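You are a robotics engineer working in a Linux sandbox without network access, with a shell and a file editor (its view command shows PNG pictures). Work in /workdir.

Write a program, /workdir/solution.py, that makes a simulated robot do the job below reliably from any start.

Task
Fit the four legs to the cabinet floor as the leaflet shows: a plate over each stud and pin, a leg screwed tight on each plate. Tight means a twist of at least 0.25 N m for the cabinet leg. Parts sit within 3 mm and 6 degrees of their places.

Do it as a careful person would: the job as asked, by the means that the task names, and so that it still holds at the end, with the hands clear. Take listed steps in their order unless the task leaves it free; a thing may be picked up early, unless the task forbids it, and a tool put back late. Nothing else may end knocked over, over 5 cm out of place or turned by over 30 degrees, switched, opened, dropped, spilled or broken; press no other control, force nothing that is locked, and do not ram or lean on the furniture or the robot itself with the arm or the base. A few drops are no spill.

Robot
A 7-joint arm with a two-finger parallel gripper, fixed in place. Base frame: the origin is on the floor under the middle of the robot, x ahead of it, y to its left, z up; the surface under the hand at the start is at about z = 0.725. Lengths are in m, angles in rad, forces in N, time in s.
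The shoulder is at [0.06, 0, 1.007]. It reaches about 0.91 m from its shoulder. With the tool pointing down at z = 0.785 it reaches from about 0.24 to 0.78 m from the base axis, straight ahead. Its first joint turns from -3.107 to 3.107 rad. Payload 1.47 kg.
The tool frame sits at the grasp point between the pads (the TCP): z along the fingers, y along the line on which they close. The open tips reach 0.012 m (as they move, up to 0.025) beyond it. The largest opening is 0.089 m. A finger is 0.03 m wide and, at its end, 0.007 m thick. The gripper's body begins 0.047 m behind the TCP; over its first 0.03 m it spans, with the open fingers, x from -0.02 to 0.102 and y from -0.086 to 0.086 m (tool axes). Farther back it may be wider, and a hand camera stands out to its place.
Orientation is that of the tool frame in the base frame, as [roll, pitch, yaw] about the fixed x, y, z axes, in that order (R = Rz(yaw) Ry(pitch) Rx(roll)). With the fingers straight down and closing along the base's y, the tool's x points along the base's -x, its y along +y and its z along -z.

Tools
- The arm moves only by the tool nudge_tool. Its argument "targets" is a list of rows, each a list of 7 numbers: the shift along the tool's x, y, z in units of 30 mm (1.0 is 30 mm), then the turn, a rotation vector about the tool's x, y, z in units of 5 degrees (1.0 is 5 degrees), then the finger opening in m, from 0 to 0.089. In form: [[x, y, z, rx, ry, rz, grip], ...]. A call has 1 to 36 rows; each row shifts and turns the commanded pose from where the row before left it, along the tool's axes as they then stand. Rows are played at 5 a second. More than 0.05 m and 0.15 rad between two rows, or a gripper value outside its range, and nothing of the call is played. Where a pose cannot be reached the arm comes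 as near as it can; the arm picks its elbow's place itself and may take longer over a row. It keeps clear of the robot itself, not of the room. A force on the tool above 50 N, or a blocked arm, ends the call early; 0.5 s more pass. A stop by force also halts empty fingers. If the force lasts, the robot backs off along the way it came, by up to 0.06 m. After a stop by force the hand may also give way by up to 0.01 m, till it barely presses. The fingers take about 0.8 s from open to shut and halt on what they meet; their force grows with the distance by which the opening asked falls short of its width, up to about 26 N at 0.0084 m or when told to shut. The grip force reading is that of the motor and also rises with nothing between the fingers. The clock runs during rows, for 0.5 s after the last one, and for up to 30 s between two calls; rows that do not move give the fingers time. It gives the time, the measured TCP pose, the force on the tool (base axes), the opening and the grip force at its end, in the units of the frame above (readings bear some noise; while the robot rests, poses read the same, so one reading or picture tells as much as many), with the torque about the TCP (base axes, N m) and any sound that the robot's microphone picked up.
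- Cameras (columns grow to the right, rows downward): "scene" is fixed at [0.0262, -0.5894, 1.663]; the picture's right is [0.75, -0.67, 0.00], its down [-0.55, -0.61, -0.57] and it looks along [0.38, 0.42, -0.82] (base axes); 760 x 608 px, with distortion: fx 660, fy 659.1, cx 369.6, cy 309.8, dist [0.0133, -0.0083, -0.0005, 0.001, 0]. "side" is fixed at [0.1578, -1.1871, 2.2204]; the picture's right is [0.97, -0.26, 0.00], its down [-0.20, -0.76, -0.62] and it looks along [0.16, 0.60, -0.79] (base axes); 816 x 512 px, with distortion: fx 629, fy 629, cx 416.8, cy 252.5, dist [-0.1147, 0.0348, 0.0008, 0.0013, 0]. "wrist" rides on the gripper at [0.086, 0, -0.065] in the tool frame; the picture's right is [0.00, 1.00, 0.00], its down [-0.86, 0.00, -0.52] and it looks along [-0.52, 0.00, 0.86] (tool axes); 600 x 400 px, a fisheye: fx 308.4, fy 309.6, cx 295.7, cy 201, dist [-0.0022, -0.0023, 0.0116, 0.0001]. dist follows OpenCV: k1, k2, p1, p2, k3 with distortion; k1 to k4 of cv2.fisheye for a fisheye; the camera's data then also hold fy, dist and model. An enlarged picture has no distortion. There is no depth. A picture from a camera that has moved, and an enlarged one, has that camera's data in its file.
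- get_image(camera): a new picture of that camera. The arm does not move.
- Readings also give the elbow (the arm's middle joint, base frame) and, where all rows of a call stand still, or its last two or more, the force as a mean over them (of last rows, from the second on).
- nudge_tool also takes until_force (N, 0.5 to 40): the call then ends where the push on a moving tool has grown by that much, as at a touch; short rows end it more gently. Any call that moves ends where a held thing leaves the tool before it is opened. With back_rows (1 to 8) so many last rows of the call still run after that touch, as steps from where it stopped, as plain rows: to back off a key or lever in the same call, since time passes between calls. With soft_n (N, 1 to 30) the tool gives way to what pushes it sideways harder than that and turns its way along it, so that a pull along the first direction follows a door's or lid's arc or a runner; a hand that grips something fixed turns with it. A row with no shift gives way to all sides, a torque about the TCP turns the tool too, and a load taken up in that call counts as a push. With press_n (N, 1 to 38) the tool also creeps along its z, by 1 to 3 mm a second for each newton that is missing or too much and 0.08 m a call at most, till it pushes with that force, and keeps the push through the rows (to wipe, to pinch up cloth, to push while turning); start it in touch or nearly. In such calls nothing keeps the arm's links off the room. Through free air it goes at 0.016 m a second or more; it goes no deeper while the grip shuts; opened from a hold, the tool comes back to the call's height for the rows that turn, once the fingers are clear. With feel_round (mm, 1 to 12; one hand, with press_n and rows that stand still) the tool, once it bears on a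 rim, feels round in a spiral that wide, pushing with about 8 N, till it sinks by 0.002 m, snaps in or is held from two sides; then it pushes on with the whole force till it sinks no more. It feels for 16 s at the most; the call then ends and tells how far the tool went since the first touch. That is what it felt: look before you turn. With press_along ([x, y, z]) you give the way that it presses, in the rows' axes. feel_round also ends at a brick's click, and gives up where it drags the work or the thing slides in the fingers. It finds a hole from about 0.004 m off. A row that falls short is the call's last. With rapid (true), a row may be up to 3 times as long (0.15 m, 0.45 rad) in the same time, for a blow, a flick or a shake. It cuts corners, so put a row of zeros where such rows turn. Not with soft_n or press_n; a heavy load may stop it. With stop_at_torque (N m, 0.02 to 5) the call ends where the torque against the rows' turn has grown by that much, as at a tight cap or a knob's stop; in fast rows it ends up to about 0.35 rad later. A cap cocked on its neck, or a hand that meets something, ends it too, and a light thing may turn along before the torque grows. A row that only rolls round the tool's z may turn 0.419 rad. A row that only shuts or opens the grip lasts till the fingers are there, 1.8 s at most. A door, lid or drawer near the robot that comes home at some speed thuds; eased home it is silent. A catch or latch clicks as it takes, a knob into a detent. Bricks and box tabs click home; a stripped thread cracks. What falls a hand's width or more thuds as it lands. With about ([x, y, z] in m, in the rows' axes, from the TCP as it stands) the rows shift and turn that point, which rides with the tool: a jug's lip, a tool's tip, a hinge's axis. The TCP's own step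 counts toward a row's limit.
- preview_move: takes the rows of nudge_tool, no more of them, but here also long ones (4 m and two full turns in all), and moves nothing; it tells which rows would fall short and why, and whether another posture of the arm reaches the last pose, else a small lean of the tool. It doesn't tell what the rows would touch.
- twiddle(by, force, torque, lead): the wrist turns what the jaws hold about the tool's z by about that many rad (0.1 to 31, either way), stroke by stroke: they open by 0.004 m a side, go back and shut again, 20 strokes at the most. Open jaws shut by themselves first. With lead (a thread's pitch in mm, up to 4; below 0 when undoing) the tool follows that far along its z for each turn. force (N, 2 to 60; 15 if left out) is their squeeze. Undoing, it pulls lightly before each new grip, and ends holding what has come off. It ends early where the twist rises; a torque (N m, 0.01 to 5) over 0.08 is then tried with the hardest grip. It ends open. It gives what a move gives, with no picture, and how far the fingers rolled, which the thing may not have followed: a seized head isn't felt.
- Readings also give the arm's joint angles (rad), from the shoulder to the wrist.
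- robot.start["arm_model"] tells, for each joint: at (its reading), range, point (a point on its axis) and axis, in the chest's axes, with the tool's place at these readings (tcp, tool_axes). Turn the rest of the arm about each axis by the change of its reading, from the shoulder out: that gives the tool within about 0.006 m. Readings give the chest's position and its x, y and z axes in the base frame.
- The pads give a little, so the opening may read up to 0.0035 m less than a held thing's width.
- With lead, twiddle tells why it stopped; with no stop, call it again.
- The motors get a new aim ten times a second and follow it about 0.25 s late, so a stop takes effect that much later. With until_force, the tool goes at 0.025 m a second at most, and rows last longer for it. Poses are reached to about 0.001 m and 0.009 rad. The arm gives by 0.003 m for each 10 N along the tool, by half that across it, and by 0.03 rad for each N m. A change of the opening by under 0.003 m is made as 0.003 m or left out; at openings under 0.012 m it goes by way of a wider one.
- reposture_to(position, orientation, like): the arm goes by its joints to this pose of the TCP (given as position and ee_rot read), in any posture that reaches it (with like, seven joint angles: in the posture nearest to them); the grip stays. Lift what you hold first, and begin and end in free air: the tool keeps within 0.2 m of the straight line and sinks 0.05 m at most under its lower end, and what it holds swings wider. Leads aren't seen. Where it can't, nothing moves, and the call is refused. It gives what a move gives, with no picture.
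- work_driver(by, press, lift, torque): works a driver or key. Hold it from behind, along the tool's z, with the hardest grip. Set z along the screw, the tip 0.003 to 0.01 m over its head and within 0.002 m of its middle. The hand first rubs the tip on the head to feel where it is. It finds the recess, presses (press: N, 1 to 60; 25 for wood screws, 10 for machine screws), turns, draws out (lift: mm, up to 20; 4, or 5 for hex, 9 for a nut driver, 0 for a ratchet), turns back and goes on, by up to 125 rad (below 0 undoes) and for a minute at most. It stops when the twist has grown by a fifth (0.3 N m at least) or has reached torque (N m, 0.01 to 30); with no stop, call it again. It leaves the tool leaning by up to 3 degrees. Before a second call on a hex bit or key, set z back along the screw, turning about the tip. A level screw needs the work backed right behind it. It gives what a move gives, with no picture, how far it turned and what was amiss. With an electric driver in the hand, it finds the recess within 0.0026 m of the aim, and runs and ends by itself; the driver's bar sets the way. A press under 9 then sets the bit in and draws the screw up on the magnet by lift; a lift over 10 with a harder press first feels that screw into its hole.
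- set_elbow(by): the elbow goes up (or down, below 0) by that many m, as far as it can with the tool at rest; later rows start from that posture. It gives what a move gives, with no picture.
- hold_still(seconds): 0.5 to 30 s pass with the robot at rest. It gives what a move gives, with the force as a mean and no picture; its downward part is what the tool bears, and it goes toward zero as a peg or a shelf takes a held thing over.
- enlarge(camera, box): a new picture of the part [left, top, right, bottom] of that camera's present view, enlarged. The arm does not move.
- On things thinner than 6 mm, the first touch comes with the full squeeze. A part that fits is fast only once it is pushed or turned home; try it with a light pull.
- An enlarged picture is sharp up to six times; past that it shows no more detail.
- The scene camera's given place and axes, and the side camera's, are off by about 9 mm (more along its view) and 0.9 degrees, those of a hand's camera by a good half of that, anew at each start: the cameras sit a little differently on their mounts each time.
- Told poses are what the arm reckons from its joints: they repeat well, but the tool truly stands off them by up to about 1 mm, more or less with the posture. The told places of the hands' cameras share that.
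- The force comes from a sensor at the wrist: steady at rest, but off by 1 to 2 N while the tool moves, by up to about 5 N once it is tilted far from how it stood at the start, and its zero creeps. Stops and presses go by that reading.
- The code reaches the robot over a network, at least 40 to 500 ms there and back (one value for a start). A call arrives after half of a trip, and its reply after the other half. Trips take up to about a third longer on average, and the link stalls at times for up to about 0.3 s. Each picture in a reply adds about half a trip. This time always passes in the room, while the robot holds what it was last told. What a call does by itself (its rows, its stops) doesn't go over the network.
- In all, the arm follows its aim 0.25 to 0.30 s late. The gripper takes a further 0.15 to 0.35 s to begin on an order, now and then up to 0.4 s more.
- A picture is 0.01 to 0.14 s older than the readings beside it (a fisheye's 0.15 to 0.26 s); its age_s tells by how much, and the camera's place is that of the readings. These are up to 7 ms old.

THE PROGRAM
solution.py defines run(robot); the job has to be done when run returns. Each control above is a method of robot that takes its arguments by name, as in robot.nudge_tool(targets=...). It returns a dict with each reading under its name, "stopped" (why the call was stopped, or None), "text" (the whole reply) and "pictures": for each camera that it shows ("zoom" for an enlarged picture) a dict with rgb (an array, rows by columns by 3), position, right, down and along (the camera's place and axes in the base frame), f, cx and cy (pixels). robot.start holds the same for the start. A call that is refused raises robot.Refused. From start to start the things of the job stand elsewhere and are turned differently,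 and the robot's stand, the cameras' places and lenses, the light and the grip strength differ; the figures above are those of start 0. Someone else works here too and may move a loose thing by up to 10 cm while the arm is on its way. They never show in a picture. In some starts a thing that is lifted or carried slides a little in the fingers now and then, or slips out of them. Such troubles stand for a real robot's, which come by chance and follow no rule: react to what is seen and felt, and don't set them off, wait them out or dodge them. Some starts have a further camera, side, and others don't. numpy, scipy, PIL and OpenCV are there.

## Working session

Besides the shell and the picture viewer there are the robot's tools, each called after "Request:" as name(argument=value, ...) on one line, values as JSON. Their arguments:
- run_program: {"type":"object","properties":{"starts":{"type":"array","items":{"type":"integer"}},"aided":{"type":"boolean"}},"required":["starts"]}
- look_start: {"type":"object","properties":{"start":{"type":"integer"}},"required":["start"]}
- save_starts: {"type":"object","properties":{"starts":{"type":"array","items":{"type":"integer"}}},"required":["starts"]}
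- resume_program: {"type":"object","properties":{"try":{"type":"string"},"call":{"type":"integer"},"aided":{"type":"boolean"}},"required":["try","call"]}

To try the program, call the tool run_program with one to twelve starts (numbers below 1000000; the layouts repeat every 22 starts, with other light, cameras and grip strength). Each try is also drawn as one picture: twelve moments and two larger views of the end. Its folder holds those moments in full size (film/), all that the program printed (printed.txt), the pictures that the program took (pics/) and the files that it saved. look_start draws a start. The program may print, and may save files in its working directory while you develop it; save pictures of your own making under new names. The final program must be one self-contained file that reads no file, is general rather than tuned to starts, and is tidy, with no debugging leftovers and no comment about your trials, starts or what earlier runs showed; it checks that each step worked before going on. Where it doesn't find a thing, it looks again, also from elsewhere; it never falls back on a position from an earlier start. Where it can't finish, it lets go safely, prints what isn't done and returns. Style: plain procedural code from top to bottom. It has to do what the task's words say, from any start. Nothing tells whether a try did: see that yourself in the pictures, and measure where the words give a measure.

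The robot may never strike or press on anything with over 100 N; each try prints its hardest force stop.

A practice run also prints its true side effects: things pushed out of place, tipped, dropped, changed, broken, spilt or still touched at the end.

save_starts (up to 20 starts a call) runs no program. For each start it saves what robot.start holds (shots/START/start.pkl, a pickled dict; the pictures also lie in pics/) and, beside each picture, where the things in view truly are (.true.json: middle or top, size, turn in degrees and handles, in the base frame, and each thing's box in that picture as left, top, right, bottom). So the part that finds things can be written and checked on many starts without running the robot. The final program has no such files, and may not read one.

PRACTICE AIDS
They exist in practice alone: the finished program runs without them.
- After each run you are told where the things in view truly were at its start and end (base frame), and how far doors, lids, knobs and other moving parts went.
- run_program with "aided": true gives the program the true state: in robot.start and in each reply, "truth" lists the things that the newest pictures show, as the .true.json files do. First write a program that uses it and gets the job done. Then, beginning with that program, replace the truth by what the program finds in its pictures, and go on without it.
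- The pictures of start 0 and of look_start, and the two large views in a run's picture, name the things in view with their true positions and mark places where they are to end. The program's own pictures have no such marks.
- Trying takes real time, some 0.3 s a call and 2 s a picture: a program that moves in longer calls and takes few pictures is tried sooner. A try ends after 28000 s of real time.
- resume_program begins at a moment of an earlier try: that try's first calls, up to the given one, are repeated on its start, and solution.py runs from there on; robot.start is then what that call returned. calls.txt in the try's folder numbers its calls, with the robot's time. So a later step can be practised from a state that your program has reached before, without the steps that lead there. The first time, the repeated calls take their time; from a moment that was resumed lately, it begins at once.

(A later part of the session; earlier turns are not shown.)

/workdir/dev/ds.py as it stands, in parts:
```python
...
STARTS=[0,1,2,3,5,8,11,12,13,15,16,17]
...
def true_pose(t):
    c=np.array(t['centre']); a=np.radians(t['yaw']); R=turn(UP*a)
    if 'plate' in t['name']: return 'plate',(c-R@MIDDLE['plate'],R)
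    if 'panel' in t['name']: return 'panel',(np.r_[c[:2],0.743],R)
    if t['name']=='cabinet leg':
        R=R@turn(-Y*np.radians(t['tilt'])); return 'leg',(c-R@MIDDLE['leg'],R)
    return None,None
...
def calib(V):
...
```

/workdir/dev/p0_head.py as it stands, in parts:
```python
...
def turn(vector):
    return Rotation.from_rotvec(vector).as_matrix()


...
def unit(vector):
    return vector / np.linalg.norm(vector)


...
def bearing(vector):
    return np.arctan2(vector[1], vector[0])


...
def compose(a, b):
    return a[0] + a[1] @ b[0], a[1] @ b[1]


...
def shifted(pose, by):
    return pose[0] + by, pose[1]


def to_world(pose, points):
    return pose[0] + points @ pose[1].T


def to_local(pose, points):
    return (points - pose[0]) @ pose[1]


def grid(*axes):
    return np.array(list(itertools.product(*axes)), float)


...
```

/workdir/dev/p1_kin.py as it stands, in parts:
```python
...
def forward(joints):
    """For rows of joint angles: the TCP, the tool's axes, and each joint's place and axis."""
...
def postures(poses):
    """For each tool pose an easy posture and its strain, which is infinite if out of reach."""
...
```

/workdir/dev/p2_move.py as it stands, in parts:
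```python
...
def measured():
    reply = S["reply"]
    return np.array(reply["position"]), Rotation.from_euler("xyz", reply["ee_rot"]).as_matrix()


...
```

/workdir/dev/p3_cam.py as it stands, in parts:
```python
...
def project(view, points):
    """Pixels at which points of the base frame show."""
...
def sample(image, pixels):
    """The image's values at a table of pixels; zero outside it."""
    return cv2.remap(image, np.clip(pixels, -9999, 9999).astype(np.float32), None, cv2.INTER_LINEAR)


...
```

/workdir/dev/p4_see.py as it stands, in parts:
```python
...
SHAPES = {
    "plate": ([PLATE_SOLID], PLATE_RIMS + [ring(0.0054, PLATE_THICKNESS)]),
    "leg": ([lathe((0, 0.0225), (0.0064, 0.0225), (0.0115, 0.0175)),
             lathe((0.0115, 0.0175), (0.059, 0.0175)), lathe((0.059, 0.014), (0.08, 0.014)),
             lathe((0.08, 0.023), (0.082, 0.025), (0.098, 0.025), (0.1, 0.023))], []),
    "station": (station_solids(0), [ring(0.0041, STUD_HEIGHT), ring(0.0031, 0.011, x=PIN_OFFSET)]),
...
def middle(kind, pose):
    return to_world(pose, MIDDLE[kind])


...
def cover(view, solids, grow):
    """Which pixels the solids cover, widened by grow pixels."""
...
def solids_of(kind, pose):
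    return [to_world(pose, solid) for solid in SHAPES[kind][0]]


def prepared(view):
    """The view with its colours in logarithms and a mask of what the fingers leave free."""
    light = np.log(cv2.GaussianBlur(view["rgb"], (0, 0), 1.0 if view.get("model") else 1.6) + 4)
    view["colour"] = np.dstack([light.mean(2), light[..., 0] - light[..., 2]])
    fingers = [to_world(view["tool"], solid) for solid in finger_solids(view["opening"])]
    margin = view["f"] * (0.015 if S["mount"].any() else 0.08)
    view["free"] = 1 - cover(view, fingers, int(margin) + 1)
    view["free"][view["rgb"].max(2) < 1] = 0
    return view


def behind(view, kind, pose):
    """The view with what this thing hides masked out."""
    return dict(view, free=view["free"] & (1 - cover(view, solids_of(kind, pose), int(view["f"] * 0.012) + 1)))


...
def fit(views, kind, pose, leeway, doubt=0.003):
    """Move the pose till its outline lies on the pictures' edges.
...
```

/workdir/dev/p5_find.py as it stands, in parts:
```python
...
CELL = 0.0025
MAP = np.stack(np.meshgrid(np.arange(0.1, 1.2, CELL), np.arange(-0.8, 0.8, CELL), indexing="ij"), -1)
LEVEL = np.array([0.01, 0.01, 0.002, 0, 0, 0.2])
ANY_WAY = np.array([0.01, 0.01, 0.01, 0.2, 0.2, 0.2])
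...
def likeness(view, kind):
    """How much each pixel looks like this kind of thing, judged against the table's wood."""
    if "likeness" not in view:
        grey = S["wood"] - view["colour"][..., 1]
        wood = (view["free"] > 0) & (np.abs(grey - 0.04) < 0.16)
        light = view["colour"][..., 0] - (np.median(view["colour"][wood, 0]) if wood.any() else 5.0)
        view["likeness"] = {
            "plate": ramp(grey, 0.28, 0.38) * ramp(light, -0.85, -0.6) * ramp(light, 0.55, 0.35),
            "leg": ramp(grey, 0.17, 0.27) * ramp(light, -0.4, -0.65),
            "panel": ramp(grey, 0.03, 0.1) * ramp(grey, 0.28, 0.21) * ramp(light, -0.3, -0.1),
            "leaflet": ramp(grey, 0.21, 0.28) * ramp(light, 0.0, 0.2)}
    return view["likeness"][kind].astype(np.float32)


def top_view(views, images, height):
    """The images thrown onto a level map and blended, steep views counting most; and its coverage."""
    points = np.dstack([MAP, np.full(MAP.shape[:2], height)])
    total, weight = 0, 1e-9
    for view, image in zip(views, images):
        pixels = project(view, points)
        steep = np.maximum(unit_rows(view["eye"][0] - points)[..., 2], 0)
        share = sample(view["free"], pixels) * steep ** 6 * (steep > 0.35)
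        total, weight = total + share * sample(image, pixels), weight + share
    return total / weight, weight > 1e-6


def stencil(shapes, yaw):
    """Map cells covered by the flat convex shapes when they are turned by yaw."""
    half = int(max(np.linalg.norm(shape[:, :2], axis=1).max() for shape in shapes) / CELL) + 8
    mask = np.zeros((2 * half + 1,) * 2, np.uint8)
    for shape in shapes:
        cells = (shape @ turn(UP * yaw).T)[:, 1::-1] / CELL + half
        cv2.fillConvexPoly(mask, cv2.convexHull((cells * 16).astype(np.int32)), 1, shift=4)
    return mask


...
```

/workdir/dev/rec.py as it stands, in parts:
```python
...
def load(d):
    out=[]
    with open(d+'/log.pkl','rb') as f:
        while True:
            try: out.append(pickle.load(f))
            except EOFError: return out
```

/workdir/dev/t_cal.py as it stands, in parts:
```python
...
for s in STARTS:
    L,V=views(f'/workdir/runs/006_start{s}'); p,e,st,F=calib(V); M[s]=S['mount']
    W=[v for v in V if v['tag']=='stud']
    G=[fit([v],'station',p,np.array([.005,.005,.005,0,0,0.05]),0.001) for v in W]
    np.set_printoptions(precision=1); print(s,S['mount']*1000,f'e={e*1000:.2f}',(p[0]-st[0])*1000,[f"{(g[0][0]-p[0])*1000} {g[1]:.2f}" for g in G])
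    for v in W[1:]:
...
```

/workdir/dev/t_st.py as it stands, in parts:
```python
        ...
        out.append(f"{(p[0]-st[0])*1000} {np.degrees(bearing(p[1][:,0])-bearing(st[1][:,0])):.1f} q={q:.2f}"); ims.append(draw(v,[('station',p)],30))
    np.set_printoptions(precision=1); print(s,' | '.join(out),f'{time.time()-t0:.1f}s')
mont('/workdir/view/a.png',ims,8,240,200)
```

View /workdir/view/a.png

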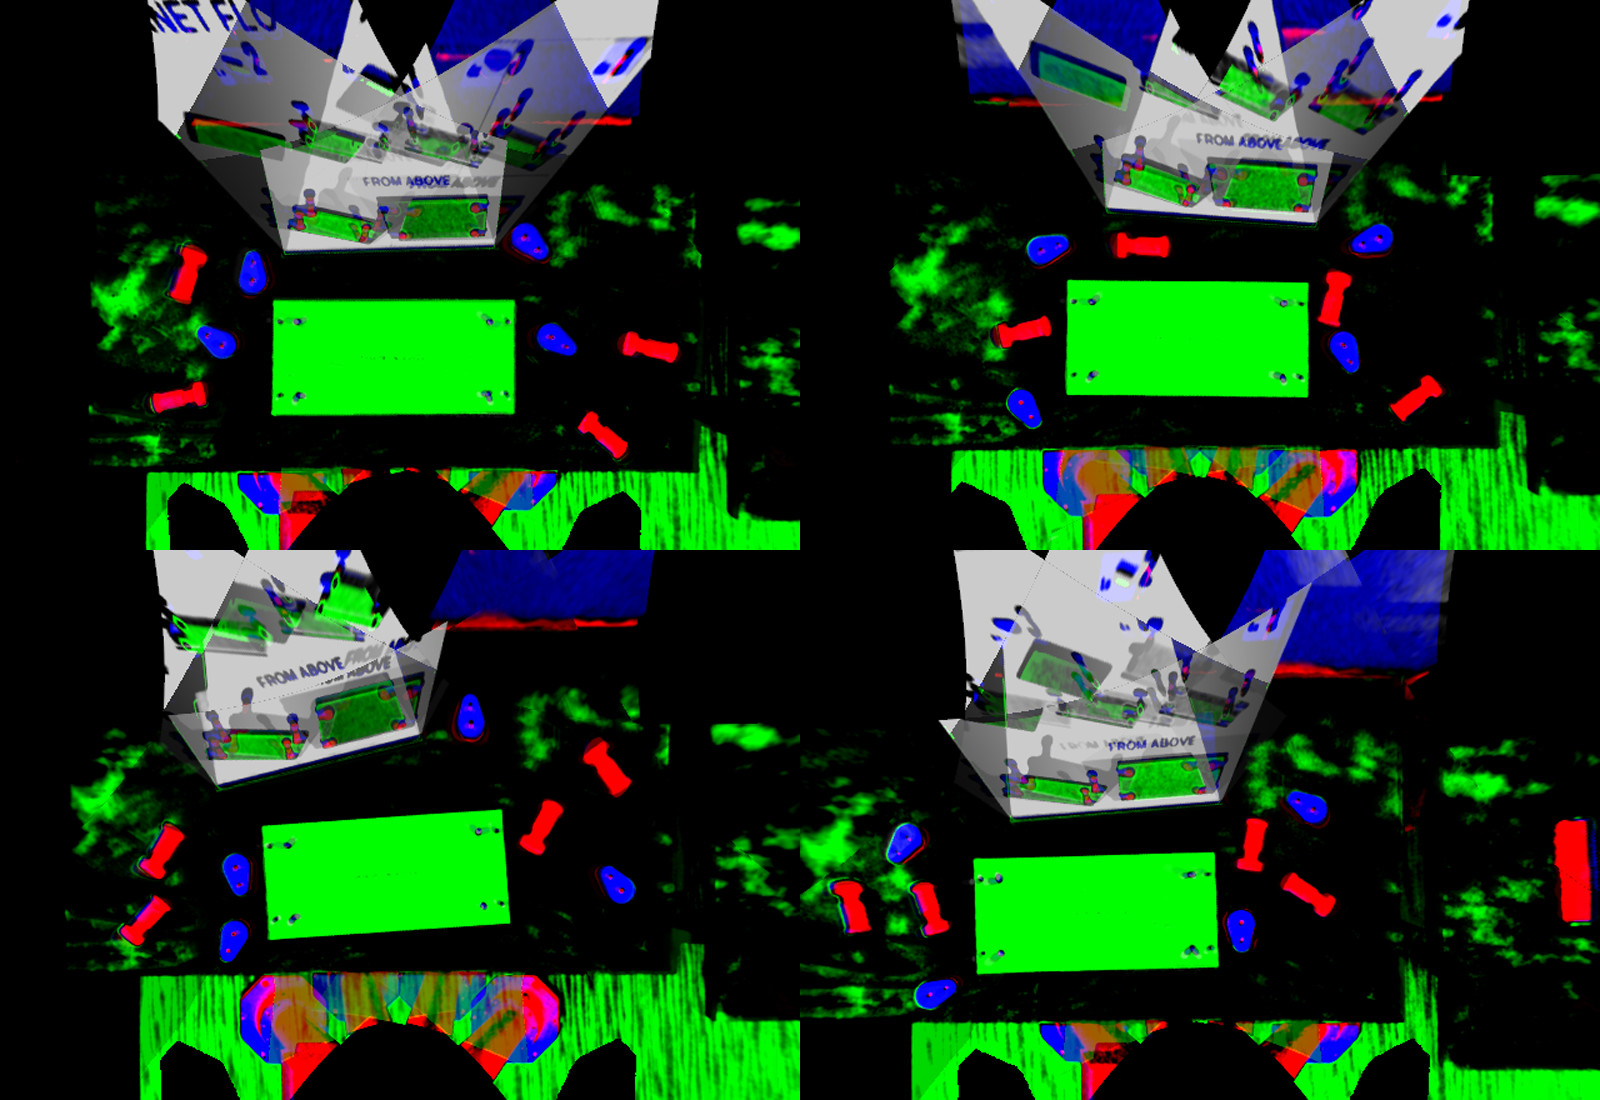

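```bash
cd /workdir; python3 - <<'E'
p='/workdir/dev/p5_find.py'; s=open(p).read()
s=s[:s.index('def stencil')]
s+='''def stencil(solids, yaw, half):
    """The map cells round the origin that the solids cover when they are turned by yaw."""
    mask = np.zeros((2 * half + 1,) * 2, np.uint8)
    for solid in solids:
        cells = (solid @ turn(UP * yaw).T)[:, 1::-1] / CELL + half
        cv2.fillConvexPoly(mask, cv2.convexHull((cells * 16).astype(np.int32)), 1, shift=4)
    return mask


def matches(views, kind, height, solids, yaws, count, unknown=()):
    """The best places for the solids' footprint in the top view, as (score up to 1, pose)."""
    image, known = top_view(views, [likeness(view, kind) for view in views], height)
    image = ((image - 0.5) * known).astype(np.float32)
    half = int(max(np.linalg.norm(solid[:, :2], axis=1).max() for solid in solids) / CELL) + 8
    best, which, found = np.full(image.shape, -1.0), np.zeros(image.shape), []
    for yaw in yaws:
        inside = stencil(solids, yaw, half)
        around = cv2.dilate(inside, np.ones((11, 11), np.uint8)) - cv2.dilate(inside, np.ones((3, 3), np.uint8))
        around *= 1 - stencil(unknown, yaw, half)
        kernel = (inside / inside.sum() - around / around.sum()).astype(np.float32)
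        score = cv2.filter2D(image, -1, kernel, borderType=cv2.BORDER_CONSTANT)
        which[score > best] = yaw
        best = np.maximum(best, score)
    for _ in range(count):
        cell = np.unravel_index(best.argmax(), best.shape)
        found.append((best[cell], (np.r_[MAP[cell], height], turn(UP * which[cell]))))
        best[np.linalg.norm(MAP - MAP[cell], axis=2) < 0.035] = -1
    return found


def learn_wood(views):
    """Note the table's tint in this light."""
    tint, known = top_view(views, [view["colour"][..., 1] for view in views], TABLE_HEIGHT)
    S["wood"] = np.percentile(tint[known & (np.abs(MAP - (0.55, 0)) < (0.25, 0.5)).all(2)], 70)


def find_leaflet(views):
    """The middle of the leaflet's lower edge, x pointing behind it; None if it isn't seen."""
    strip, rest = grid([0, 0.025], LEAFLET[0] * np.array([-0.5, 0.5]), [0]), grid([0.02, 0.1], [-0.3, 0.3], [0])
    score, pose = matches(views, "leaflet", TABLE_HEIGHT, [strip], np.arange(-1.2, 1.2, 0.03), 1, [rest])[0]
    return pose if score > 0.4 else None


def find_panel(views):
    """The middle of the panel's top, x along its length; None if it isn't seen."""
    score, pose = matches(views, "panel", TABLE_HEIGHT + PANEL[2], SHAPES["panel"][1],
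                          np.arange(0, np.pi, 0.035), 1)[0]
    if score < 0.5:
        return None
    pose = fit(views, "panel", pose, LEVEL * (1, 1, 0, 1, 1, 0.2))[0]
    if "panel" in S and pose[1][:, 0] @ S["panel"][1][:, 0] < 0:
        pose = pose[0], pose[1] @ turn(UP * np.pi)
    return pose


def station(index):
    """Where a plate belongs: on its stud, the narrow end outward."""
    x, y = STUD_PLACES[index]
    return compose(S["panel"], (np.array([x, y, 0]), turn(UP * np.pi * (x < 0))))


def floor_at(point):
    """The height of the table or the panel under the point."""
    return TABLE_HEIGHT + PANEL[2] * (np.abs(to_local(S["panel"], point)[:2]) < PANEL[:2] / 2).all()


def resting(kind, point, yaw, attitude="lying"):
    """The pose of a part that rests with its middle over the point."""
    tilt, height = {"lying": (1.535, 0.0238), "upright": (0, 0.05), "on its foot": (np.pi, 0.05)}[attitude]
    if kind == "plate":
        tilt, height = 0, PLATE_THICKNESS / 2
    axes = turn(UP * yaw) @ turn(Y * tilt)
    return np.r_[point[:2], floor_at(point) + height] - axes @ MIDDLE[kind], axes


def steepest(views, point, count):
    """The views that look most straight down on the point."""
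    free = [view for view in views if sample(view["free"], project(view, point)[None, None])[0, 0]]
    return sorted(free, key=lambda view: unit(point - view["eye"][0])[2])[:count]


def judged(views, kind, pose, leeway=LEVEL, doubt=0.005):
    """A part fitted from this guess, with a score for its edges and its colour."""
    pose, found = fit(views, kind, pose, leeway, doubt)
    colour = []
    for view in views:
        inside = (cover(view, solids_of(kind, pose), -1) & view["free"]) > 0
        alike = np.maximum(likeness(view, kind), 0.7 * likeness(view, "leg") * (kind == "plate"))
        colour.append(alike[inside])
    colour = np.concatenate(colour or [[]])
    return dict(kind=kind, pose=pose, score=found * (colour.mean() if len(colour) else 0.0))


def clear_of_fixtures(view):
    """The view without the leaflet and the parts that are fitted already."""
    board = compose(S["leaflet"], (np.zeros(3), turn(Y * LEAFLET_LEAN)))
    sheet = to_world(board, grid([-0.003, 0.01], LEAFLET[0] * np.array([-0.51, 0.51]), [0, LEAFLET[1]]))
    view = dict(view, free=view["free"] & (1 - cover(view, [sheet], 0)))
    for part in S["fitted"]:
        view = behind(view, part["kind"], seat(part["kind"], part["station"]))
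    return view


def seat(kind, index):
    """The pose of a plate or leg that is fitted to this station."""
    return shifted(station(index), UP * PLATE_THICKNESS * (kind == "leg"))


def find_parts(views):
    """The loose plates and legs that the views show."""
    views = [clear_of_fixtures(view) for view in views]
    yaws, guesses = np.arange(0, 2 * np.pi, np.pi / 12), []
    for kind, height in ("plate", PLATE_THICKNESS), ("leg", 0.024):
        lying = resting(kind, np.zeros(3), 0.0)
        for score, (point, axes) in matches(views, kind, TABLE_HEIGHT + height, solids_of(kind, lying), yaws, 9):
            seen_in = steepest(views, point, 2)
            if score < 0.4 or not seen_in:
                continue
            yaw, ray = bearing(axes[:, 0]), point - seen_in[0]["eye"][0]
            raised = [point + ray * (z - point[2]) / ray[2] for z in (floor_at(point) + height, floor_at(point) + 0.055)]
            poses = [resting(kind, raised[0], yaw + half_turn) for half_turn in (0, np.pi)]
            if kind == "leg":
                poses += [resting(kind, raised[1], 0.0, attitude) for attitude in ("upright", "on its foot")]
            guesses += [judged(seen_in, kind, pose, doubt=0.008) for pose in poses]
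    parts = []
    for guess in sorted(guesses, key=lambda guess: -guess["score"]):
        apart = all(gap(middle(guess["kind"], guess["pose"]), middle(part["kind"], part["pose"])) > 0.035
                    for part in parts)
        if apart and guess["score"] > 0.3:
            parts.append(guess)
    return parts
'''
open(p,'w').write(s)
E
cat >> dev/ds.py <<'E'
def report(parts,truth):
    out=[]; T=[true_pose(t) for t in truth]
    for p in parts:
        k,P=min([t for t in T if t[0]==p['kind']],key=lambda t:gap(middle(*t),middle(p['kind'],p['pose'])))
        d=(middle(k,p['pose'])-middle(k,P))*1000; ax=0 if k=='plate' else 2
        a=np.degrees(np.arccos(np.clip(P[1][:,ax]@p['pose'][1][:,ax],-1,1)))
        out.append(f"{k[0]} {p['score']:.2f} d{np.hypot(*d[:2]):.1f} z{d[2]:.1f} a{a:.0f}")
    return ' | '.join(out)
E
cat > dev/t_top.py <<'E'
from ds import *
for s in STARTS:
    S.clear(); L,V=views(f'/workdir/runs/006_start{s}'); W=V[:4]; t0=time.time(); learn_wood(W); P0=find_panel(W)
    calib(V); W=V[:4]; S['fitted']=[]
    S['panel']=find_panel(W); S['leaflet']=find_leaflet(W); T=W[0]['truth']+W[1]['truth']+W[3]['truth']
    P=[true_pose(t)[1] for t in T if 'panel' in t['name']][0]; lf=[t for t in T if t['name']=='leaflet']
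    np.set_printoptions(precision=1)
    print(s,'panel raw',(P0[0]-P[0])*1000,'cal',(S['panel'][0]-P[0])*1000,f"{(np.degrees(bearing(S['panel'][1][:,0])-bearing(P[1][:,0]))+90)%180-90:.1f}",'leaf',S['leaflet'][0]*1000,f"{np.degrees(bearing(S['leaflet'][1][:,0])):.1f}",lf and (to_local(S['leaflet'],np.array(lf[0]['centre']))*1000,lf[0]['yaw']))
    parts=find_parts(W); print('   ',len(parts),report(parts,T),f'{time.time()-t0:.1f}s')
    for v in V[-2:]:
        parts=find_parts([v]); print('      close',report(parts,v['truth']))
E
cd dev; python3 t_top.py
```

```text
0 panel raw [ 0.7 -3.2  0. ] cal [6.4 1.5 0. ] -0.1 leaf [702.5  20.  725. ] 1.7 (array([ 90.5,   0.3, 133. ]), -88.0)
    10 l 0.70 d4.1 z-0.7 a0 | p 0.67 d3.7 z1.4 a1 | p 0.67 d3.9 z-1.6 a1 | l 0.65 d2.5 z-2.4 a1 | p 0.65 d3.2 z-0.7 a1 | l 0.62 d4.5 z-4.2 a1 | l 0.61 d1.8 z-5.5 a1 | p 0.60 d5.5 z-1.0 a1 | p 0.45 d292.4 z0.0 a64 | p 0.36 d321.1 z-0.4 a28 9.5s
      close p 0.81 d1.7 z1.6 a1
      close l 0.77 d1.2 z-1.3 a1
1 panel raw [ 0.2  6.7 -0. ] cal [1.3 0.6 0. ] 0.2 leaf [712.5 125.  725. ] -13.8 (array([ 95.1,  -3.5, 133. ]), -103.0)
    12 p 0.80 d1.8 z2.1 a0 | p 0.72 d1.6 z1.9 a0 | p 0.72 d2.0 z2.5 a1 | p 0.68 d1.9 z0.1 a1 | l 0.68 d1.6 z-3.5 a0 | l 0.61 d0.9 z-1.3 a0 | l 0.59 d0.6 z0.7 a0 | l 0.59 d1.1 z-3.8 a0 | p 0.42 d210.8 z0.3 a22 | p 0.39 d227.5 z0.2 a159 | l 0.37 d294.1 z0.1 a22 | p 0.32 d179.6 z0.2 a45 9.0s
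      close p 0.79 d0.3 z1.8 a0
      close l 0.77 d0.8 z-2.2 a0 | p 0.61 d1.1 z0.4 a2
2 panel raw [ 6.   8.2 -0. ] cal [ 1.4  1.9 -0. ] 0.5 leaf [767.5 -22.5 725. ] -5.2 []
    11 p 0.80 d2.0 z1.5 a0 | l 0.79 d2.4 z-1.0 a0 | p 0.76 d2.1 z1.2 a0 | p 0.71 d2.9 z-0.1 a0 | l 0.69 d3.2 z-2.3 a0 | l 0.68 d1.4 z-3.0 a2 | p 0.67 d3.3 z-0.7 a0 | l 0.62 d3.5 z-2.3 a0 | p 0.47 d285.0 z0.1 a99 | l 0.41 d207.1 z-0.4 a148 | p 0.39 d139.6 z0.3 a49 9.4s
      close p 0.79 d0.9 z1.3 a0 | l 0.72 d0.6 z1.3 a0
      close l 0.77 d0.2 z-2.8 a0
3 panel raw [ 0.5 -1.4 -0. ] cal [ 0.6  1.3 -0. ] 0.0 leaf [692.5 -50.  725. ] 6.9 (array([ 92.3,   1. , 133. ]), -83.0)
    12 l 0.81 d1.9 z-3.6 a0 | p 0.77 d0.4 z-0.1 a0 | p 0.76 d2.2 z0.8 a0 | l 0.75 d0.6 z-3.6 a0 | p 0.74 d0.3 z-1.6 a0 | p 0.73 d1.7 z-0.5 a1 | l 0.73 d2.8 z-3.1 a0 | l 0.72 d3.0 z-3.0 a0 | p 0.41 d219.2 z0.2 a124 | p 0.37 d166.4 z0.1 a45 | p 0.37 d205.1 z0.7 a85 | p 0.37 d157.8 z-0.5 a113 9.8s
      close p 0.73 d1.1 z1.7 a0
      close l 0.78 d1.5 z-0.9 a0
5 panel raw [-0.4  0.1 -0. ] cal [-0.5  1.3 -0. ] 0.5 leaf [ 760. -145.  725.] 5.2 []
    12 p 0.80 d1.4 z0.6 a0 | l 0.78 d1.9 z-2.6 a0 | l 0.78 d1.0 z-2.5 a0 | p 0.77 d1.4 z-0.3 a0 | p 0.76 d1.7 z0.7 a0 | p 0.74 d2.1 z0.1 a0 | l 0.72 d1.5 z-2.1 a0 | l 0.68 d1.5 z-1.9 a0 | p 0.44 d282.0 z-0.3 a39 | p 0.41 d189.1 z0.2 a140 | p 0.39 d241.8 z-0.4 a71 | p 0.34 d130.7 z-0.5 a126 9.2s
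      close p 0.82 d0.3 z1.3 a0 | l 0.72 d0.2 z0.2 a0
      close l 0.78 d0.3 z-1.0 a1
8 panel raw [ 8.  -2.5 -0. ] cal [3.2 4.4 0. ] 0.5 leaf [737.5  97.5 725. ] 5.2 (array([ 91.5,  -3.7, 133. ]), -84.0)
    10 p 0.72 d5.6 z-2.6 a0 | l 0.71 d6.9 z-4.4 a0 | p 0.70 d6.2 z2.8 a0 | l 0.69 d5.7 z-0.0 a0 | p 0.68 d8.1 z-2.1 a0 | l 0.68 d9.9 z-3.9 a1 | p 0.60 d4.9 z-0.9 a1 | l 0.60 d5.4 z-0.1 a1 | p 0.37 d211.9 z1.1 a134 | p 0.37 d241.5 z0.5 a164 9.5s
      close p 0.69 d0.3 z0.4 a1
      close l 0.78 d0.7 z-2.9 a89
11 panel raw [-8.9  2.4  0. ] cal [1.9 1.4 0. ] 0.1 leaf [702.5 -75.  725. ] -3.4 (array([ 92.5,   2.6, 133. ]), -93.0)
    10 p 0.82 d1.7 z1.6 a0 | p 0.77 d2.0 z1.1 a1 | p 0.70 d2.1 z1.3 a1 | p 0.69 d0.4 z2.2 a0 | l 0.68 d0.2 z0.2 a0 | l 0.68 d2.4 z-0.6 a0 | l 0.67 d1.6 z-1.3 a0 | l 0.65 d2.4 z-1.4 a0 | p 0.43 d145.6 z0.2 a159 | p 0.43 d188.5 z0.1 a121 9.4s
      close p 0.78 d0.7 z2.1 a0
      close l 0.73 d1.0 z0.2 a0 | p 0.61 d0.9 z1.5 a0
12 panel raw [ 3.1 -2.1  0. ] cal [0.4 2.9 0. ] 0.4 leaf [810.    7.5 725. ] -1.7 []
    12 p 0.70 d4.0 z1.1 a1 | l 0.69 d3.2 z-1.1 a0 | p 0.68 d3.1 z0.2 a1 | l 0.66 d3.6 z-2.1 a0 | l 0.65 d2.0 z-2.2 a0 | l 0.63 d1.4 z-4.1 a0 | p 0.59 d0.4 z-3.1 a0 | p 0.57 d1.4 z-2.0 a1 | p 0.41 d441.3 z-0.1 a87 | p 0.38 d249.6 z-0.3 a171 | p 0.35 d208.8 z0.2 a28 | p 0.30 d407.6 z-0.0 a138 8.7s
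      close p 0.77 d1.4 z2.4 a0 | l 0.54 d1.5 z0.2 a1
      close l 0.80 d1.5 z-0.6 a0 | l 0.80 d1.1 z-1.5 a0 | p 0.67 d2.1 z2.6 a0
13 panel raw [ 1.  -2.1 -0. ] cal [-2.   0.7  0. ] 0.1 leaf [682.5  32.5 725. ] -6.9 (array([ 94.2,  -0.2, 133. ]), -95.0)
    10 p 0.73 d1.1 z-0.1 a1 | p 0.73 d0.2 z0.1 a1 | p 0.73 d0.6 z-0.4 a2 | l 0.72 d1.7 z-2.9 a0 | l 0.71 d0.5 z-2.6 a0 | p 0.71 d0.6 z-0.2 a0 | l 0.70 d0.1 z0.3 a0 | l 0.70 d1.6 z-1.4 a1 | p 0.42 d365.1 z0.8 a79 | p 0.40 d127.2 z1.0 a68 8.7s
      close p 0.77 d0.6 z1.7 a0
      close l 0.77 d0.6 z-1.9 a0
15 panel raw [-0.4  6.2  0. ] cal [1.9 1.2 0. ] -0.3 leaf [680.  172.5 725. ] 3.4 (array([ 93.8,  -6.1, 133. ]), -86.0)
    12 l 0.73 d1.6 z-2.5 a0 | p 0.72 d1.5 z1.2 a0 | p 0.72 d1.0 z0.6 a0 | p 0.71 d1.0 z2.2 a1 | l 0.66 d1.0 z-2.0 a1 | l 0.64 d2.4 z-1.7 a1 | p 0.64 d2.5 z0.7 a0 | l 0.58 d3.7 z-2.5 a0 | l 0.57 d532.7 z-1.4 a57 | l 0.52 d534.2 z0.0 a56 | p 0.43 d263.4 z-0.1 a124 | p 0.35 d294.0 z0.2 a50 9.0s
      close p 0.73 d1.2 z2.8 a0
      close l 0.72 d0.5 z-0.5 a0 | p 0.62 d0.7 z0.9 a0
16 panel raw [ 2.  -3.5 -0. ] cal [ 3.2  1.3 -0. ] 0.0 leaf [ 695.  -112.5  725. ] 6.9 (array([ 91.2,   4.6, 133. ]), -82.0)
    10 l 0.80 d2.4 z-1.0 a1 | p 0.77 d2.0 z1.3 a1 | p 0.74 d2.1 z1.5 a0 | p 0.72 d2.3 z-0.1 a1 | l 0.72 d3.0 z-0.1 a0 | p 0.71 d1.5 z3.3 a1 | l 0.68 d4.2 z-0.8 a0 | l 0.67 d4.0 z-1.4 a0 | p 0.44 d197.0 z0.1 a163 | p 0.35 d144.1 z0.6 a140 9.4s
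      close p 0.81 d0.5 z2.5 a0
      close l 0.77 d1.9 z1.2 a0 | l 0.65 d0.8 z0.1 a0
17 panel raw [0.7 3.4 0. ] cal [ 1.3  1.5 -0. ] -0.0 leaf [780. 165. 725.] 13.8 (array([ 90.3,  -5.6, 133. ]), -76.0)
    12 l 0.83 d4.0 z-1.8 a0 | l 0.82 d2.7 z-2.3 a1 | l 0.77 d3.7 z-2.0 a1 | p 0.74 d3.1 z-0.4 a1 | p 0.74 d3.7 z-0.0 a1 | p 0.74 d2.0 z-0.2 a0 | p 0.72 d2.2 z0.2 a0 | l 0.69 d3.1 z-1.4 a0 | p 0.44 d348.3 z-0.1 a96 | p 0.41 d204.4 z0.5 a106 | p 0.37 d128.9 z0.1 a175 | l 0.33 d335.5 z25.7 a92 9.8s
      close p 0.75 d1.0 z1.4 a0
      close l 0.76 d0.3 z-0.9 a1
```

```bash
cd /workdir; python3 - <<'E'
p='/workdir/dev/p4_see.py'; s=open(p).read()
a=s.index('def prepared'); b=s.index('    fingers = [to_world')
s=s[:a]+'''def prepared(view):
    """The view with its brightness and redness, and a mask of what the fingers leave free."""
    smooth = cv2.GaussianBlur(view["rgb"], (0, 0), 0.8 if view.get("model") else 1.5) + 4
    view["shade"], view["tint"] = np.log(smooth.mean(2)), np.log(smooth[..., 0] / smooth[..., 2])
    view["colour"] = np.dstack([smooth.mean(2), smooth[..., 0] - smooth[..., 2]]) / np.percentile(smooth, 70)
'''+s[b:]
open(p,'w').write(s)

p='/workdir/dev/p5_find.py'; s=open(p).read()
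s=s.replace('''MAP = np.stack(np.meshgrid(np.arange(0.1, 1.2, CELL), np.arange(-0.8, 0.8, CELL), indexing="ij"), -1)
LEVEL = np.array([0.01, 0.01, 0.002, 0, 0, 0.2])''','''WHOLE_TABLE = np.array([[0.1, -0.8], [1.15, 0.8]])
LEVEL = np.array([0.01, 0.01, 0, 0, 0, 0.2])''')
s=s.replace('''        grey = S["wood"] - view["colour"][..., 1]''','''        grey = S["wood"] - view["tint"]''')
s=s.replace('''view["colour"][..., 0] - (np.median(view["colour"][wood, 0]) if wood.any() else 5.0)''','''view["shade"] - (np.median(view["shade"][wood]) if wood.any() else 5.0)''')
a=s.index('def top_view'); b=s.index('    total, weight = 0')
s=s[:a]+'''def map_points(area, height):
    return np.dstack(np.meshgrid(*(np.arange(*span, CELL) for span in area.T), [height], indexing="ij"))


def top_view(views, images, points):
    """The images thrown onto a map's points and blended, steep views counting most; and its coverage."""
'''+s[b:]
s=s.replace('''def matches(views, kind, height, solids, yaws, count, unknown=()):''','''def matches(views, kind, points, solids, yaws, count, unknown=()):''')
s=s.replace('''for view in views], height)
    image = ((''','''for view in views], points)
    image = ((''')
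s=s.replace('''(np.r_[MAP[cell], height], turn''','''(points[cell].copy(), turn''').replace('MAP - MAP[cell]','points - points[cell]')
a=s.index('    tint, known = top_view'); b=s.index('def find_leaflet')
s=s[:a]+'''    points = map_points(np.array([[0.3, -0.5], [0.8, 0.5]]), TABLE_HEIGHT)
    tint, known = top_view(views, [view["tint"] for view in views], points)
    S["wood"] = np.percentile(tint[known], 70)


'''+s[b:]
s=s.replace('''    score, pose = matches(views, "leaflet", TABLE_HEIGHT, [strip], np.arange(-1.2, 1.2, 0.03), 1, [rest])[0]''','''    score, pose = matches(views, "leaflet", map_points(WHOLE_TABLE, TABLE_HEIGHT), [strip],
                          np.arange(-1.2, 1.2, 0.03), 1, [rest])[0]''')
s=s.replace('''matches(views, "panel", TABLE_HEIGHT + PANEL[2], SHAPES''','''matches(views, "panel", map_points(WHOLE_TABLE, TABLE_HEIGHT + PANEL[2]), SHAPES''')
s=s.replace('LEVEL * (1, 1, 0, 1, 1, 0.2)','LEVEL * (1, 1, 1, 1, 1, 0.2)')
a=s.index('    colour = []\n'); b=s.index('def clear_of_fixtures')
s=s[:a]+'''    inside, around = [[]], [[]]
    for view in views:
        alike = np.maximum(likeness(view, kind), 0.7 * likeness(view, "leg") * (kind == "plate"))
        millimetre = view["f"] * 0.001 / np.linalg.norm(pose[0] - view["eye"][0])
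        core, near, far = (cover(view, solids_of(kind, pose), int(np.ceil(width * millimetre))) & view["free"]
                           for width in (0, 2, 8))
        inside.append(alike[core > 0])
        around.append(likeness(view, kind)[far > near])
    inside, around = (values.sum() / max(len(values), 1) for values in map(np.concatenate, (inside, around)))
    return dict(kind=kind, pose=pose, score=found * (inside - around))


'''+s[b:]
s=s.replace('def find_parts(views):','def find_parts(views, area=WHOLE_TABLE):')
s=s.replace('''        lying = resting(kind, np.zeros(3), 0.0)
        for score, (point, axes) in matches(views, kind, TABLE_HEIGHT + height, solids_of(kind, lying), yaws, 9):''','''        points, lying = map_points(area, TABLE_HEIGHT + height), solids_of(kind, resting(kind, np.zeros(3), 0.0))
        for score, (point, axes) in matches(views, kind, points, lying, yaws, 8):''')
s=s.replace('''            guesses += [judged(seen_in, kind, pose, doubt=0.008) for pose in poses]''','''            guesses += [dict(judged(seen_in, kind, pose, doubt=0.008),m=score) for pose in poses]''')
open(p,'w').write(s)
p='/workdir/dev/ds.py'; s=open(p).read()
s=s.replace('''{p['score']:.2f} d{np.hypot(*d[:2]):.1f} z{d[2]:.1f} a{a:.0f}''','''{p['score']:.2f}/{p.get('m',0):.2f} d{np.hypot(*d[:2]):.0f} a{a:.0f}''')
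open(p,'w').write(s)
E
cat > dev/t_top.py <<'E'
from ds import *
for s in STARTS:
    S.clear(); L,V=views(f'/workdir/runs/006_start{s}'); W=V[:4]; learn_wood(W); 
    e=calib(V)[1]; W=V[:4]; S['fitted']=[]; t0=time.time()
    S['panel']=find_panel(W); S['leaflet']=find_leaflet(W); T=W[0]['truth']+W[1]['truth']+W[3]['truth']; t1=time.time()
    parts=find_parts(W); print(s,f'{e*1000:.2f}',len(parts),report(parts,T),f'{t1-t0:.1f} {time.time()-t1:.1f}s')
    out=[]
    for v in V[-2:]:
        c=v['eye'][0]+0.25*v['eye'][1][:,2]
        parts=find_parts([v],c[:2]+np.array([[-0.17],[0.17]])); out.append(report(parts,v['truth']))
        if parts:
            p=parts[0]; g=fit([v],p['kind'],p['pose'],LEVEL+[0,0,0.01,0,0,0],0.002); out.append(f"z{(g[0][0]-p['pose'][0])[2]*1000:.1f}")
    print('      close',' ; '.join(out))
E
cd dev; python3 t_top.py
```

```text
0 0.10 8 l 0.62/0.87 d5 a1 | p 0.62/0.86 d4 a1 | p 0.60/0.87 d4 a1 | l 0.59/0.84 d2 a0 | p 0.58/0.86 d5 a1 | p 0.58/0.85 d3 a1 | l 0.56/0.82 d5 a0 | l 0.55/0.82 d3 a1 2.1 3.9s
      close p 0.84/0.88 d1 a1 ; z-0.4 ; l 0.74/0.87 d1 a1 ; z0.2
1 0.18 8 p 0.85/0.89 d2 a0 | l 0.73/0.83 d2 a0 | p 0.67/0.88 d2 a0 | l 0.66/0.87 d1 a1 | p 0.63/0.88 d1 a0 | p 0.63/0.87 d2 a0 | l 0.62/0.83 d0 a0 | l 0.59/0.83 d2 a1 2.4 4.3s
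      close p 0.84/0.91 d1 a0 ; z0.7 ; l 0.77/0.88 d1 a1 | p 0.73/0.49 d1 a1 ; z-0.4
2 0.24 8 p 0.85/0.87 d2 a0 | l 0.78/0.92 d2 a0 | p 0.76/0.87 d2 a0 | l 0.73/0.86 d3 a0 | l 0.72/0.85 d2 a0 | l 0.72/0.83 d3 a1 | p 0.69/0.89 d2 a0 | p 0.65/0.91 d3 a0 2.3 4.0s
      close p 0.86/0.88 d1 a0 | l 0.63/0.65 d1 a0 ; z-0.2 ; l 0.77/0.86 d0 a0 ; z-0.9
3 0.19 8 l 0.76/0.83 d3 a0 | p 0.76/0.87 d0 a1 | l 0.75/0.82 d3 a0 | l 0.72/0.84 d1 a0 | p 0.72/0.88 d2 a0 | p 0.71/0.88 d2 a1 | l 0.70/0.86 d0 a1 | p 0.69/0.86 d0 a0 2.3 4.2s
      close p 0.76/0.88 d1 a0 ; z0.6 ; l 0.75/0.86 d1 a0 ; z0.8
5 0.28 8 p 0.78/0.88 d2 a0 | p 0.78/0.87 d1 a0 | l 0.78/0.84 d1 a0 | l 0.77/0.87 d2 a0 | l 0.77/0.80 d1 a0 | p 0.75/0.87 d2 a0 | p 0.75/0.89 d2 a0 | l 0.74/0.86 d1 a0 2.5 4.6s
      close p 0.83/0.88 d1 a0 | l 0.68/0.68 d1 a0 ; z-0.0 ; l 0.74/0.89 d0 a0 ; z0.6
8 0.14 8 p 0.69/0.90 d7 a1 | p 0.67/0.87 d5 a0 | p 0.66/0.88 d5 a0 | l 0.66/0.90 d5 a0 | l 0.66/0.76 d8 a0 | l 0.65/0.88 d5 a0 | l 0.57/0.81 d6 a0 | p 0.56/0.83 d5 a0 2.6 4.8s
      close  ; l 0.71/0.85 d1 a89 ; z-1.3
11 0.30 8 p 0.83/0.86 d1 a0 | p 0.75/0.88 d3 a1 | l 0.70/0.81 d2 a0 | p 0.69/0.88 d0 a1 | p 0.69/0.89 d3 a0 | l 0.67/0.86 d3 a0 | l 0.67/0.89 d1 a0 | l 0.64/0.84 d1 a0 2.7 4.3s
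      close p 0.83/0.88 d0 a0 ; z1.0 ; p 0.70/0.60 d1 a0 | l 0.66/0.86 d1 a0 ; z0.9
12 0.25 8 p 0.67/0.87 d4 a1 | p 0.66/0.88 d4 a1 | l 0.65/0.87 d3 a0 | l 0.64/0.87 d3 a0 | l 0.57/0.88 d3 a1 | l 0.52/0.84 d1 a1 | p 0.52/0.79 d3 a1 | p 0.48/0.83 d2 a4 2.2 4.6s
      close p 0.78/0.89 d1 a0 | l 0.48/0.44 d1 a1 ; z1.2 ; l 0.80/0.90 d1 a1 | l 0.74/0.60 d1 a0 | p 0.70/0.69 d3 a0 ; z0.1
13 0.21 8 p 0.72/0.87 d0 a1 | p 0.71/0.91 d1 a0 | p 0.71/0.88 d0 a0 | p 0.71/0.87 d1 a1 | l 0.70/0.85 d1 a1 | l 0.69/0.87 d1 a0 | l 0.67/0.88 d2 a1 | l 0.66/0.88 d0 a1 2.5 4.6s
      close p 0.79/0.90 d1 a0 ; z0.5 ; l 0.77/0.88 d1 a0 ; z-0.3
15 0.24 9 p 0.79/0.91 d1 a1 | p 0.77/0.92 d3 a0 | l 0.76/0.88 d2 a0 | p 0.74/0.89 d2 a0 | l 0.70/0.84 d1 a1 | p 0.69/0.90 d2 a0 | l 0.64/0.88 d3 a1 | l 0.60/0.89 d3 a0 | l 0.40/0.53 d534 a60 2.7 4.2s
      close p 0.77/0.88 d1 a0 ; z1.4 ; p 0.70/0.50 d0 a0 | l 0.66/0.87 d1 a0 ; z1.3
16 0.77 9 l 0.77/0.88 d3 a1 | p 0.77/0.87 d3 a0 | p 0.75/0.92 d2 a0 | l 0.72/0.86 d4 a0 | p 0.72/0.89 d2 a0 | l 0.71/0.87 d4 a0 | l 0.70/0.82 d4 a0 | p 0.68/0.89 d3 a0 | p 0.30/0.66 d196 a163 2.5 4.9s
      close p 0.81/0.89 d1 a0 ; z1.5 ; l 0.57/0.86 d2 a0 | l 0.56/0.45 d1 a1 ; z3.0
17 0.13 8 l 0.79/0.92 d2 a1 | l 0.79/0.85 d3 a0 | p 0.78/0.88 d2 a0 | l 0.76/0.91 d3 a1 | p 0.76/0.88 d3 a0 | l 0.74/0.87 d3 a0 | p 0.72/0.88 d2 a1 | p 0.71/0.88 d3 a0 2.8 4.5s
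      close p 0.80/0.88 d1 a0 ; z0.1 ; l 0.75/0.89 d0 a1 ; z0.6
```

```bash
cd /workdir/dev; python3 - <<'E'
from ds import *
np.set_printoptions(precision=2)
for s in [0,16]:
    L,V=views(f'/workdir/runs/006_start{s}'); print(s)
    for i,(n,kw,r,t) in enumerate(L):
        if 'position' in r:
            S['reply']=r; q,st=postures([measured()]); print('  ',i,n[:5],t,np.array(r['joint angles']),q[0],f'{st[0]:.2f}',r['text'].split('\n')[-1][:100] if 'reach' in r['text'] else '')
L=load('/workdir/runs/005_start0')
for i,(n,kw,r,t) in enumerate(L):
    if 'position' in r and i%3==0:
        S['reply']=r; q,st=postures([measured()]); print('  ',i,n[:5],t,np.array(r['joint angles']),q[0],f'{st[0]:.2f}')
print(S['arm']['range'].T); print(forward(np.array([r['joint angles']]))[2][0], r['position'])
E
```

```text
0
   0 start  [ 0.37  0.02  0.13  1.95 -0.    1.17 -2.65] [ 0.49  0.02 -0.    1.95 -0.    1.17 -2.65] 0.15 
   1 repos survey [ 0.78 -0.39  0.02  2.27  0.02  0.71 -0.01] [ 0.8  -0.39  0.    2.27  0.    0.71  0.  ] 0.00 
   3 nudge survey [ 0.45 -0.39 -0.16  2.27 -0.1   0.72  0.07] [ 0.27 -0.39 -0.    2.27 -0.    0.72  0.  ] 0.00 
   5 nudge survey [ 0.15 -0.42 -0.37  2.27 -0.26  0.73  0.19] [-0.27 -0.39 -0.    2.27 -0.    0.72  0.  ] 0.00 
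   7 nudge survey [-0.15 -0.46 -0.55  2.26 -0.4   0.76  0.29] [-0.8  -0.39  0.    2.27  0.    0.71 -0.  ] 0.00 
   9 repos stud [-0.46 -0.39 -0.01  2.7  -0.03  0.53  0.06] [-0.47 -0.39 -0.    2.7  -0.03  0.53  0.06] 0.00 
   11 nudge stud [-0.45 -0.02 -0.03  2.54 -0.01  0.62  0.04] [-0.47 -0.02 -0.    2.55 -0.01  0.62  0.04] 0.00 
   13 nudge stud [-0.43  0.01 -0.07  2.51  0.01  0.62 -2.  ] [-0.5   0.01  0.    2.51  0.01  0.62 -2.  ] 0.00 
   15 nudge stud [-1.91  1.63  1.76  2.38 -1.47  1.75 -3.06] [-0.46  0.01  0.    2.5   0.    0.62  2.29] 0.00 chest axes: [[1.0, 0.0, 0.0], [0.0, 1.0, 0.0], [0.0, 0.0, 1.0]]
   17 repos plate [-0.65  0.12  0.04  2.31  0.05  0.31 -0.1 ] [-0.62  0.12  0.01  2.31  0.07  0.31 -0.12] 0.10 
   19 repos leg [-0.97 -0.12 -0.02  2.52  0.11  0.34 -0.2 ] [-0.99 -0.12 -0.    2.53  0.11  0.34 -0.2 ] 0.07 
16
   0 start  [ 1.6  -0.77 -1.1   2.13 -0.67  1.46 -2.41] [ 0.31 -0.25 -0.15  2.18 -0.04  1.21 -2.95] 0.60 
   1 repos survey [ 0.79 -0.39  0.01  2.27  0.01  0.71 -0.01] [ 0.8  -0.39 -0.    2.27  0.    0.71 -0.  ] 0.00 
   3 nudge survey [ 0.47 -0.39 -0.18  2.27 -0.11  0.72  0.08] [ 0.27 -0.39  0.    2.27  0.01  0.71 -0.01] 0.00 
   5 nudge survey [ 0.17 -0.42 -0.38  2.26 -0.26  0.74  0.19] [-0.27 -0.39  0.    2.27  0.    0.72 -0.  ] 0.00 
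   7 nudge survey [-0.17 -0.46 -0.54  2.26 -0.39  0.76  0.28] [-0.8  -0.39  0.    2.27  0.01  0.71 -0.01] 0.00 
   9 repos stud [-0.71 -0.19  0.02  2.51  0.12  0.52 -0.28] [-0.7  -0.19  0.01  2.51  0.11  0.52 -0.28] 0.01 
   11 nudge stud [-0.71  0.14  0.03  2.35  0.    0.66 -0.18] [-0.68  0.13  0.    2.35  0.01  0.66 -0.19] 0.00 
   13 nudge stud [-0.86  0.17  0.17  2.3  -0.04  0.68 -2.16] [-0.69  0.17  0.    2.3   0.    0.67 -2.19] 0.00 
   15 nudge stud [-1.94  1.76  1.81  2.19 -1.58  1.87 -3.06] [-0.67  0.16  0.    2.31  0.    0.67  2.34] 0.00 chest axes: [[1.0, 0.0, 0.0], [0.0, 1.0, 0.0], [0.0, 0.0, 1.0]]
   17 repos plate [-0.73  0.27  0.01  2.1   0.07  0.37 -0.12] [-0.74  0.27  0.01  2.1   0.07  0.37 -0.12] 0.04 
   19 repos leg [-1.01  0.46 -0.01  1.77  0.07  0.52 -0.13] [-1.02  0.46  0.01  1.77  0.06  0.52 -0.12] 0.01 
   0 start  [ 0.37  0.02  0.13  1.95 -0.    1.17 -2.65] [ 0.49  0.02 -0.    1.95 -0.    1.17 -2.65] 0.15
   3 nudge  [ 0.87  0.65 -0.22  1.82  0.21  0.69  2.69] [0.67 0.63 0.   1.82 0.01 0.68 2.83] 0.33
   6 nudge  [ 0.85  0.15 -0.2   2.37  0.05  0.62  2.17] [0.64 0.15 0.   2.37 0.   0.62 2.21] 0.00
   9 nudge  [ 0.77  0.09 -0.25  2.5   0.04  0.55  2.06] [0.52 0.09 0.   2.5  0.   0.55 2.09] 0.00
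   12 hold_  [ 0.76  0.18 -0.23  2.5   0.1   0.46  2.02] [0.52 0.18 0.   2.5  0.   0.46 2.09] 0.00
   18 nudge  [ 0.64  0.29 -0.16  2.27  1.26  0.85 -2.33] [ 0.39  0.28  0.1   2.27  1.21  0.79 -2.3 ] 0.54
   24 nudge  [ 0.7   0.34 -0.07  2.2   1.34  0.75 -2.27] [ 0.53  0.34  0.12  2.21  1.29  0.7  -2.25] 0.62
   27 nudge  [ 1.35  0.65 -0.45  1.62 -0.3   1.44 -0.76] [ 1.04  0.61 -0.04  1.6  -0.5   1.51 -0.63] 0.12
   30 nudge  [ 1.36  0.71 -0.46  1.62 -0.27  1.38 -0.76] [ 1.03  0.66 -0.04  1.61 -0.5   1.46 -0.6 ] 0.12
   39 nudge  [ 1.28  0.32 -0.56  2.14  0.25  0.74 -0.04] [0.74 0.28 0.   2.15 0.   0.72 0.14] 0.00
   48 nudge  [ 1.27 -0.08 -0.75  2.45 -0.07  0.75 -0.02] [ 0.52 -0.06  0.    2.45  0.    0.75 -0.08] 0.00
   54 twidd  [ 0.33 -0.08  0.18  2.48  0.02  0.73  2.53] [ 0.51 -0.08  0.    2.48  0.    0.73  2.55] 0.05
   60 twidd  [ 0.37 -0.08  0.14  2.48  0.01  0.74 -0.85] [ 0.51 -0.08 -0.    2.48 -0.    0.74 -0.84] 0.00
[[-3.05 -2.02 -3.05 -0.05 -3.05 -1.66 -3.05]
 [ 3.05  2.06  3.05  3.16  3.05  3.11  3.05]]Traceback (most recent call last):
  File "<stdin>", line 12, in <module>
KeyError: 'joint angles'
```

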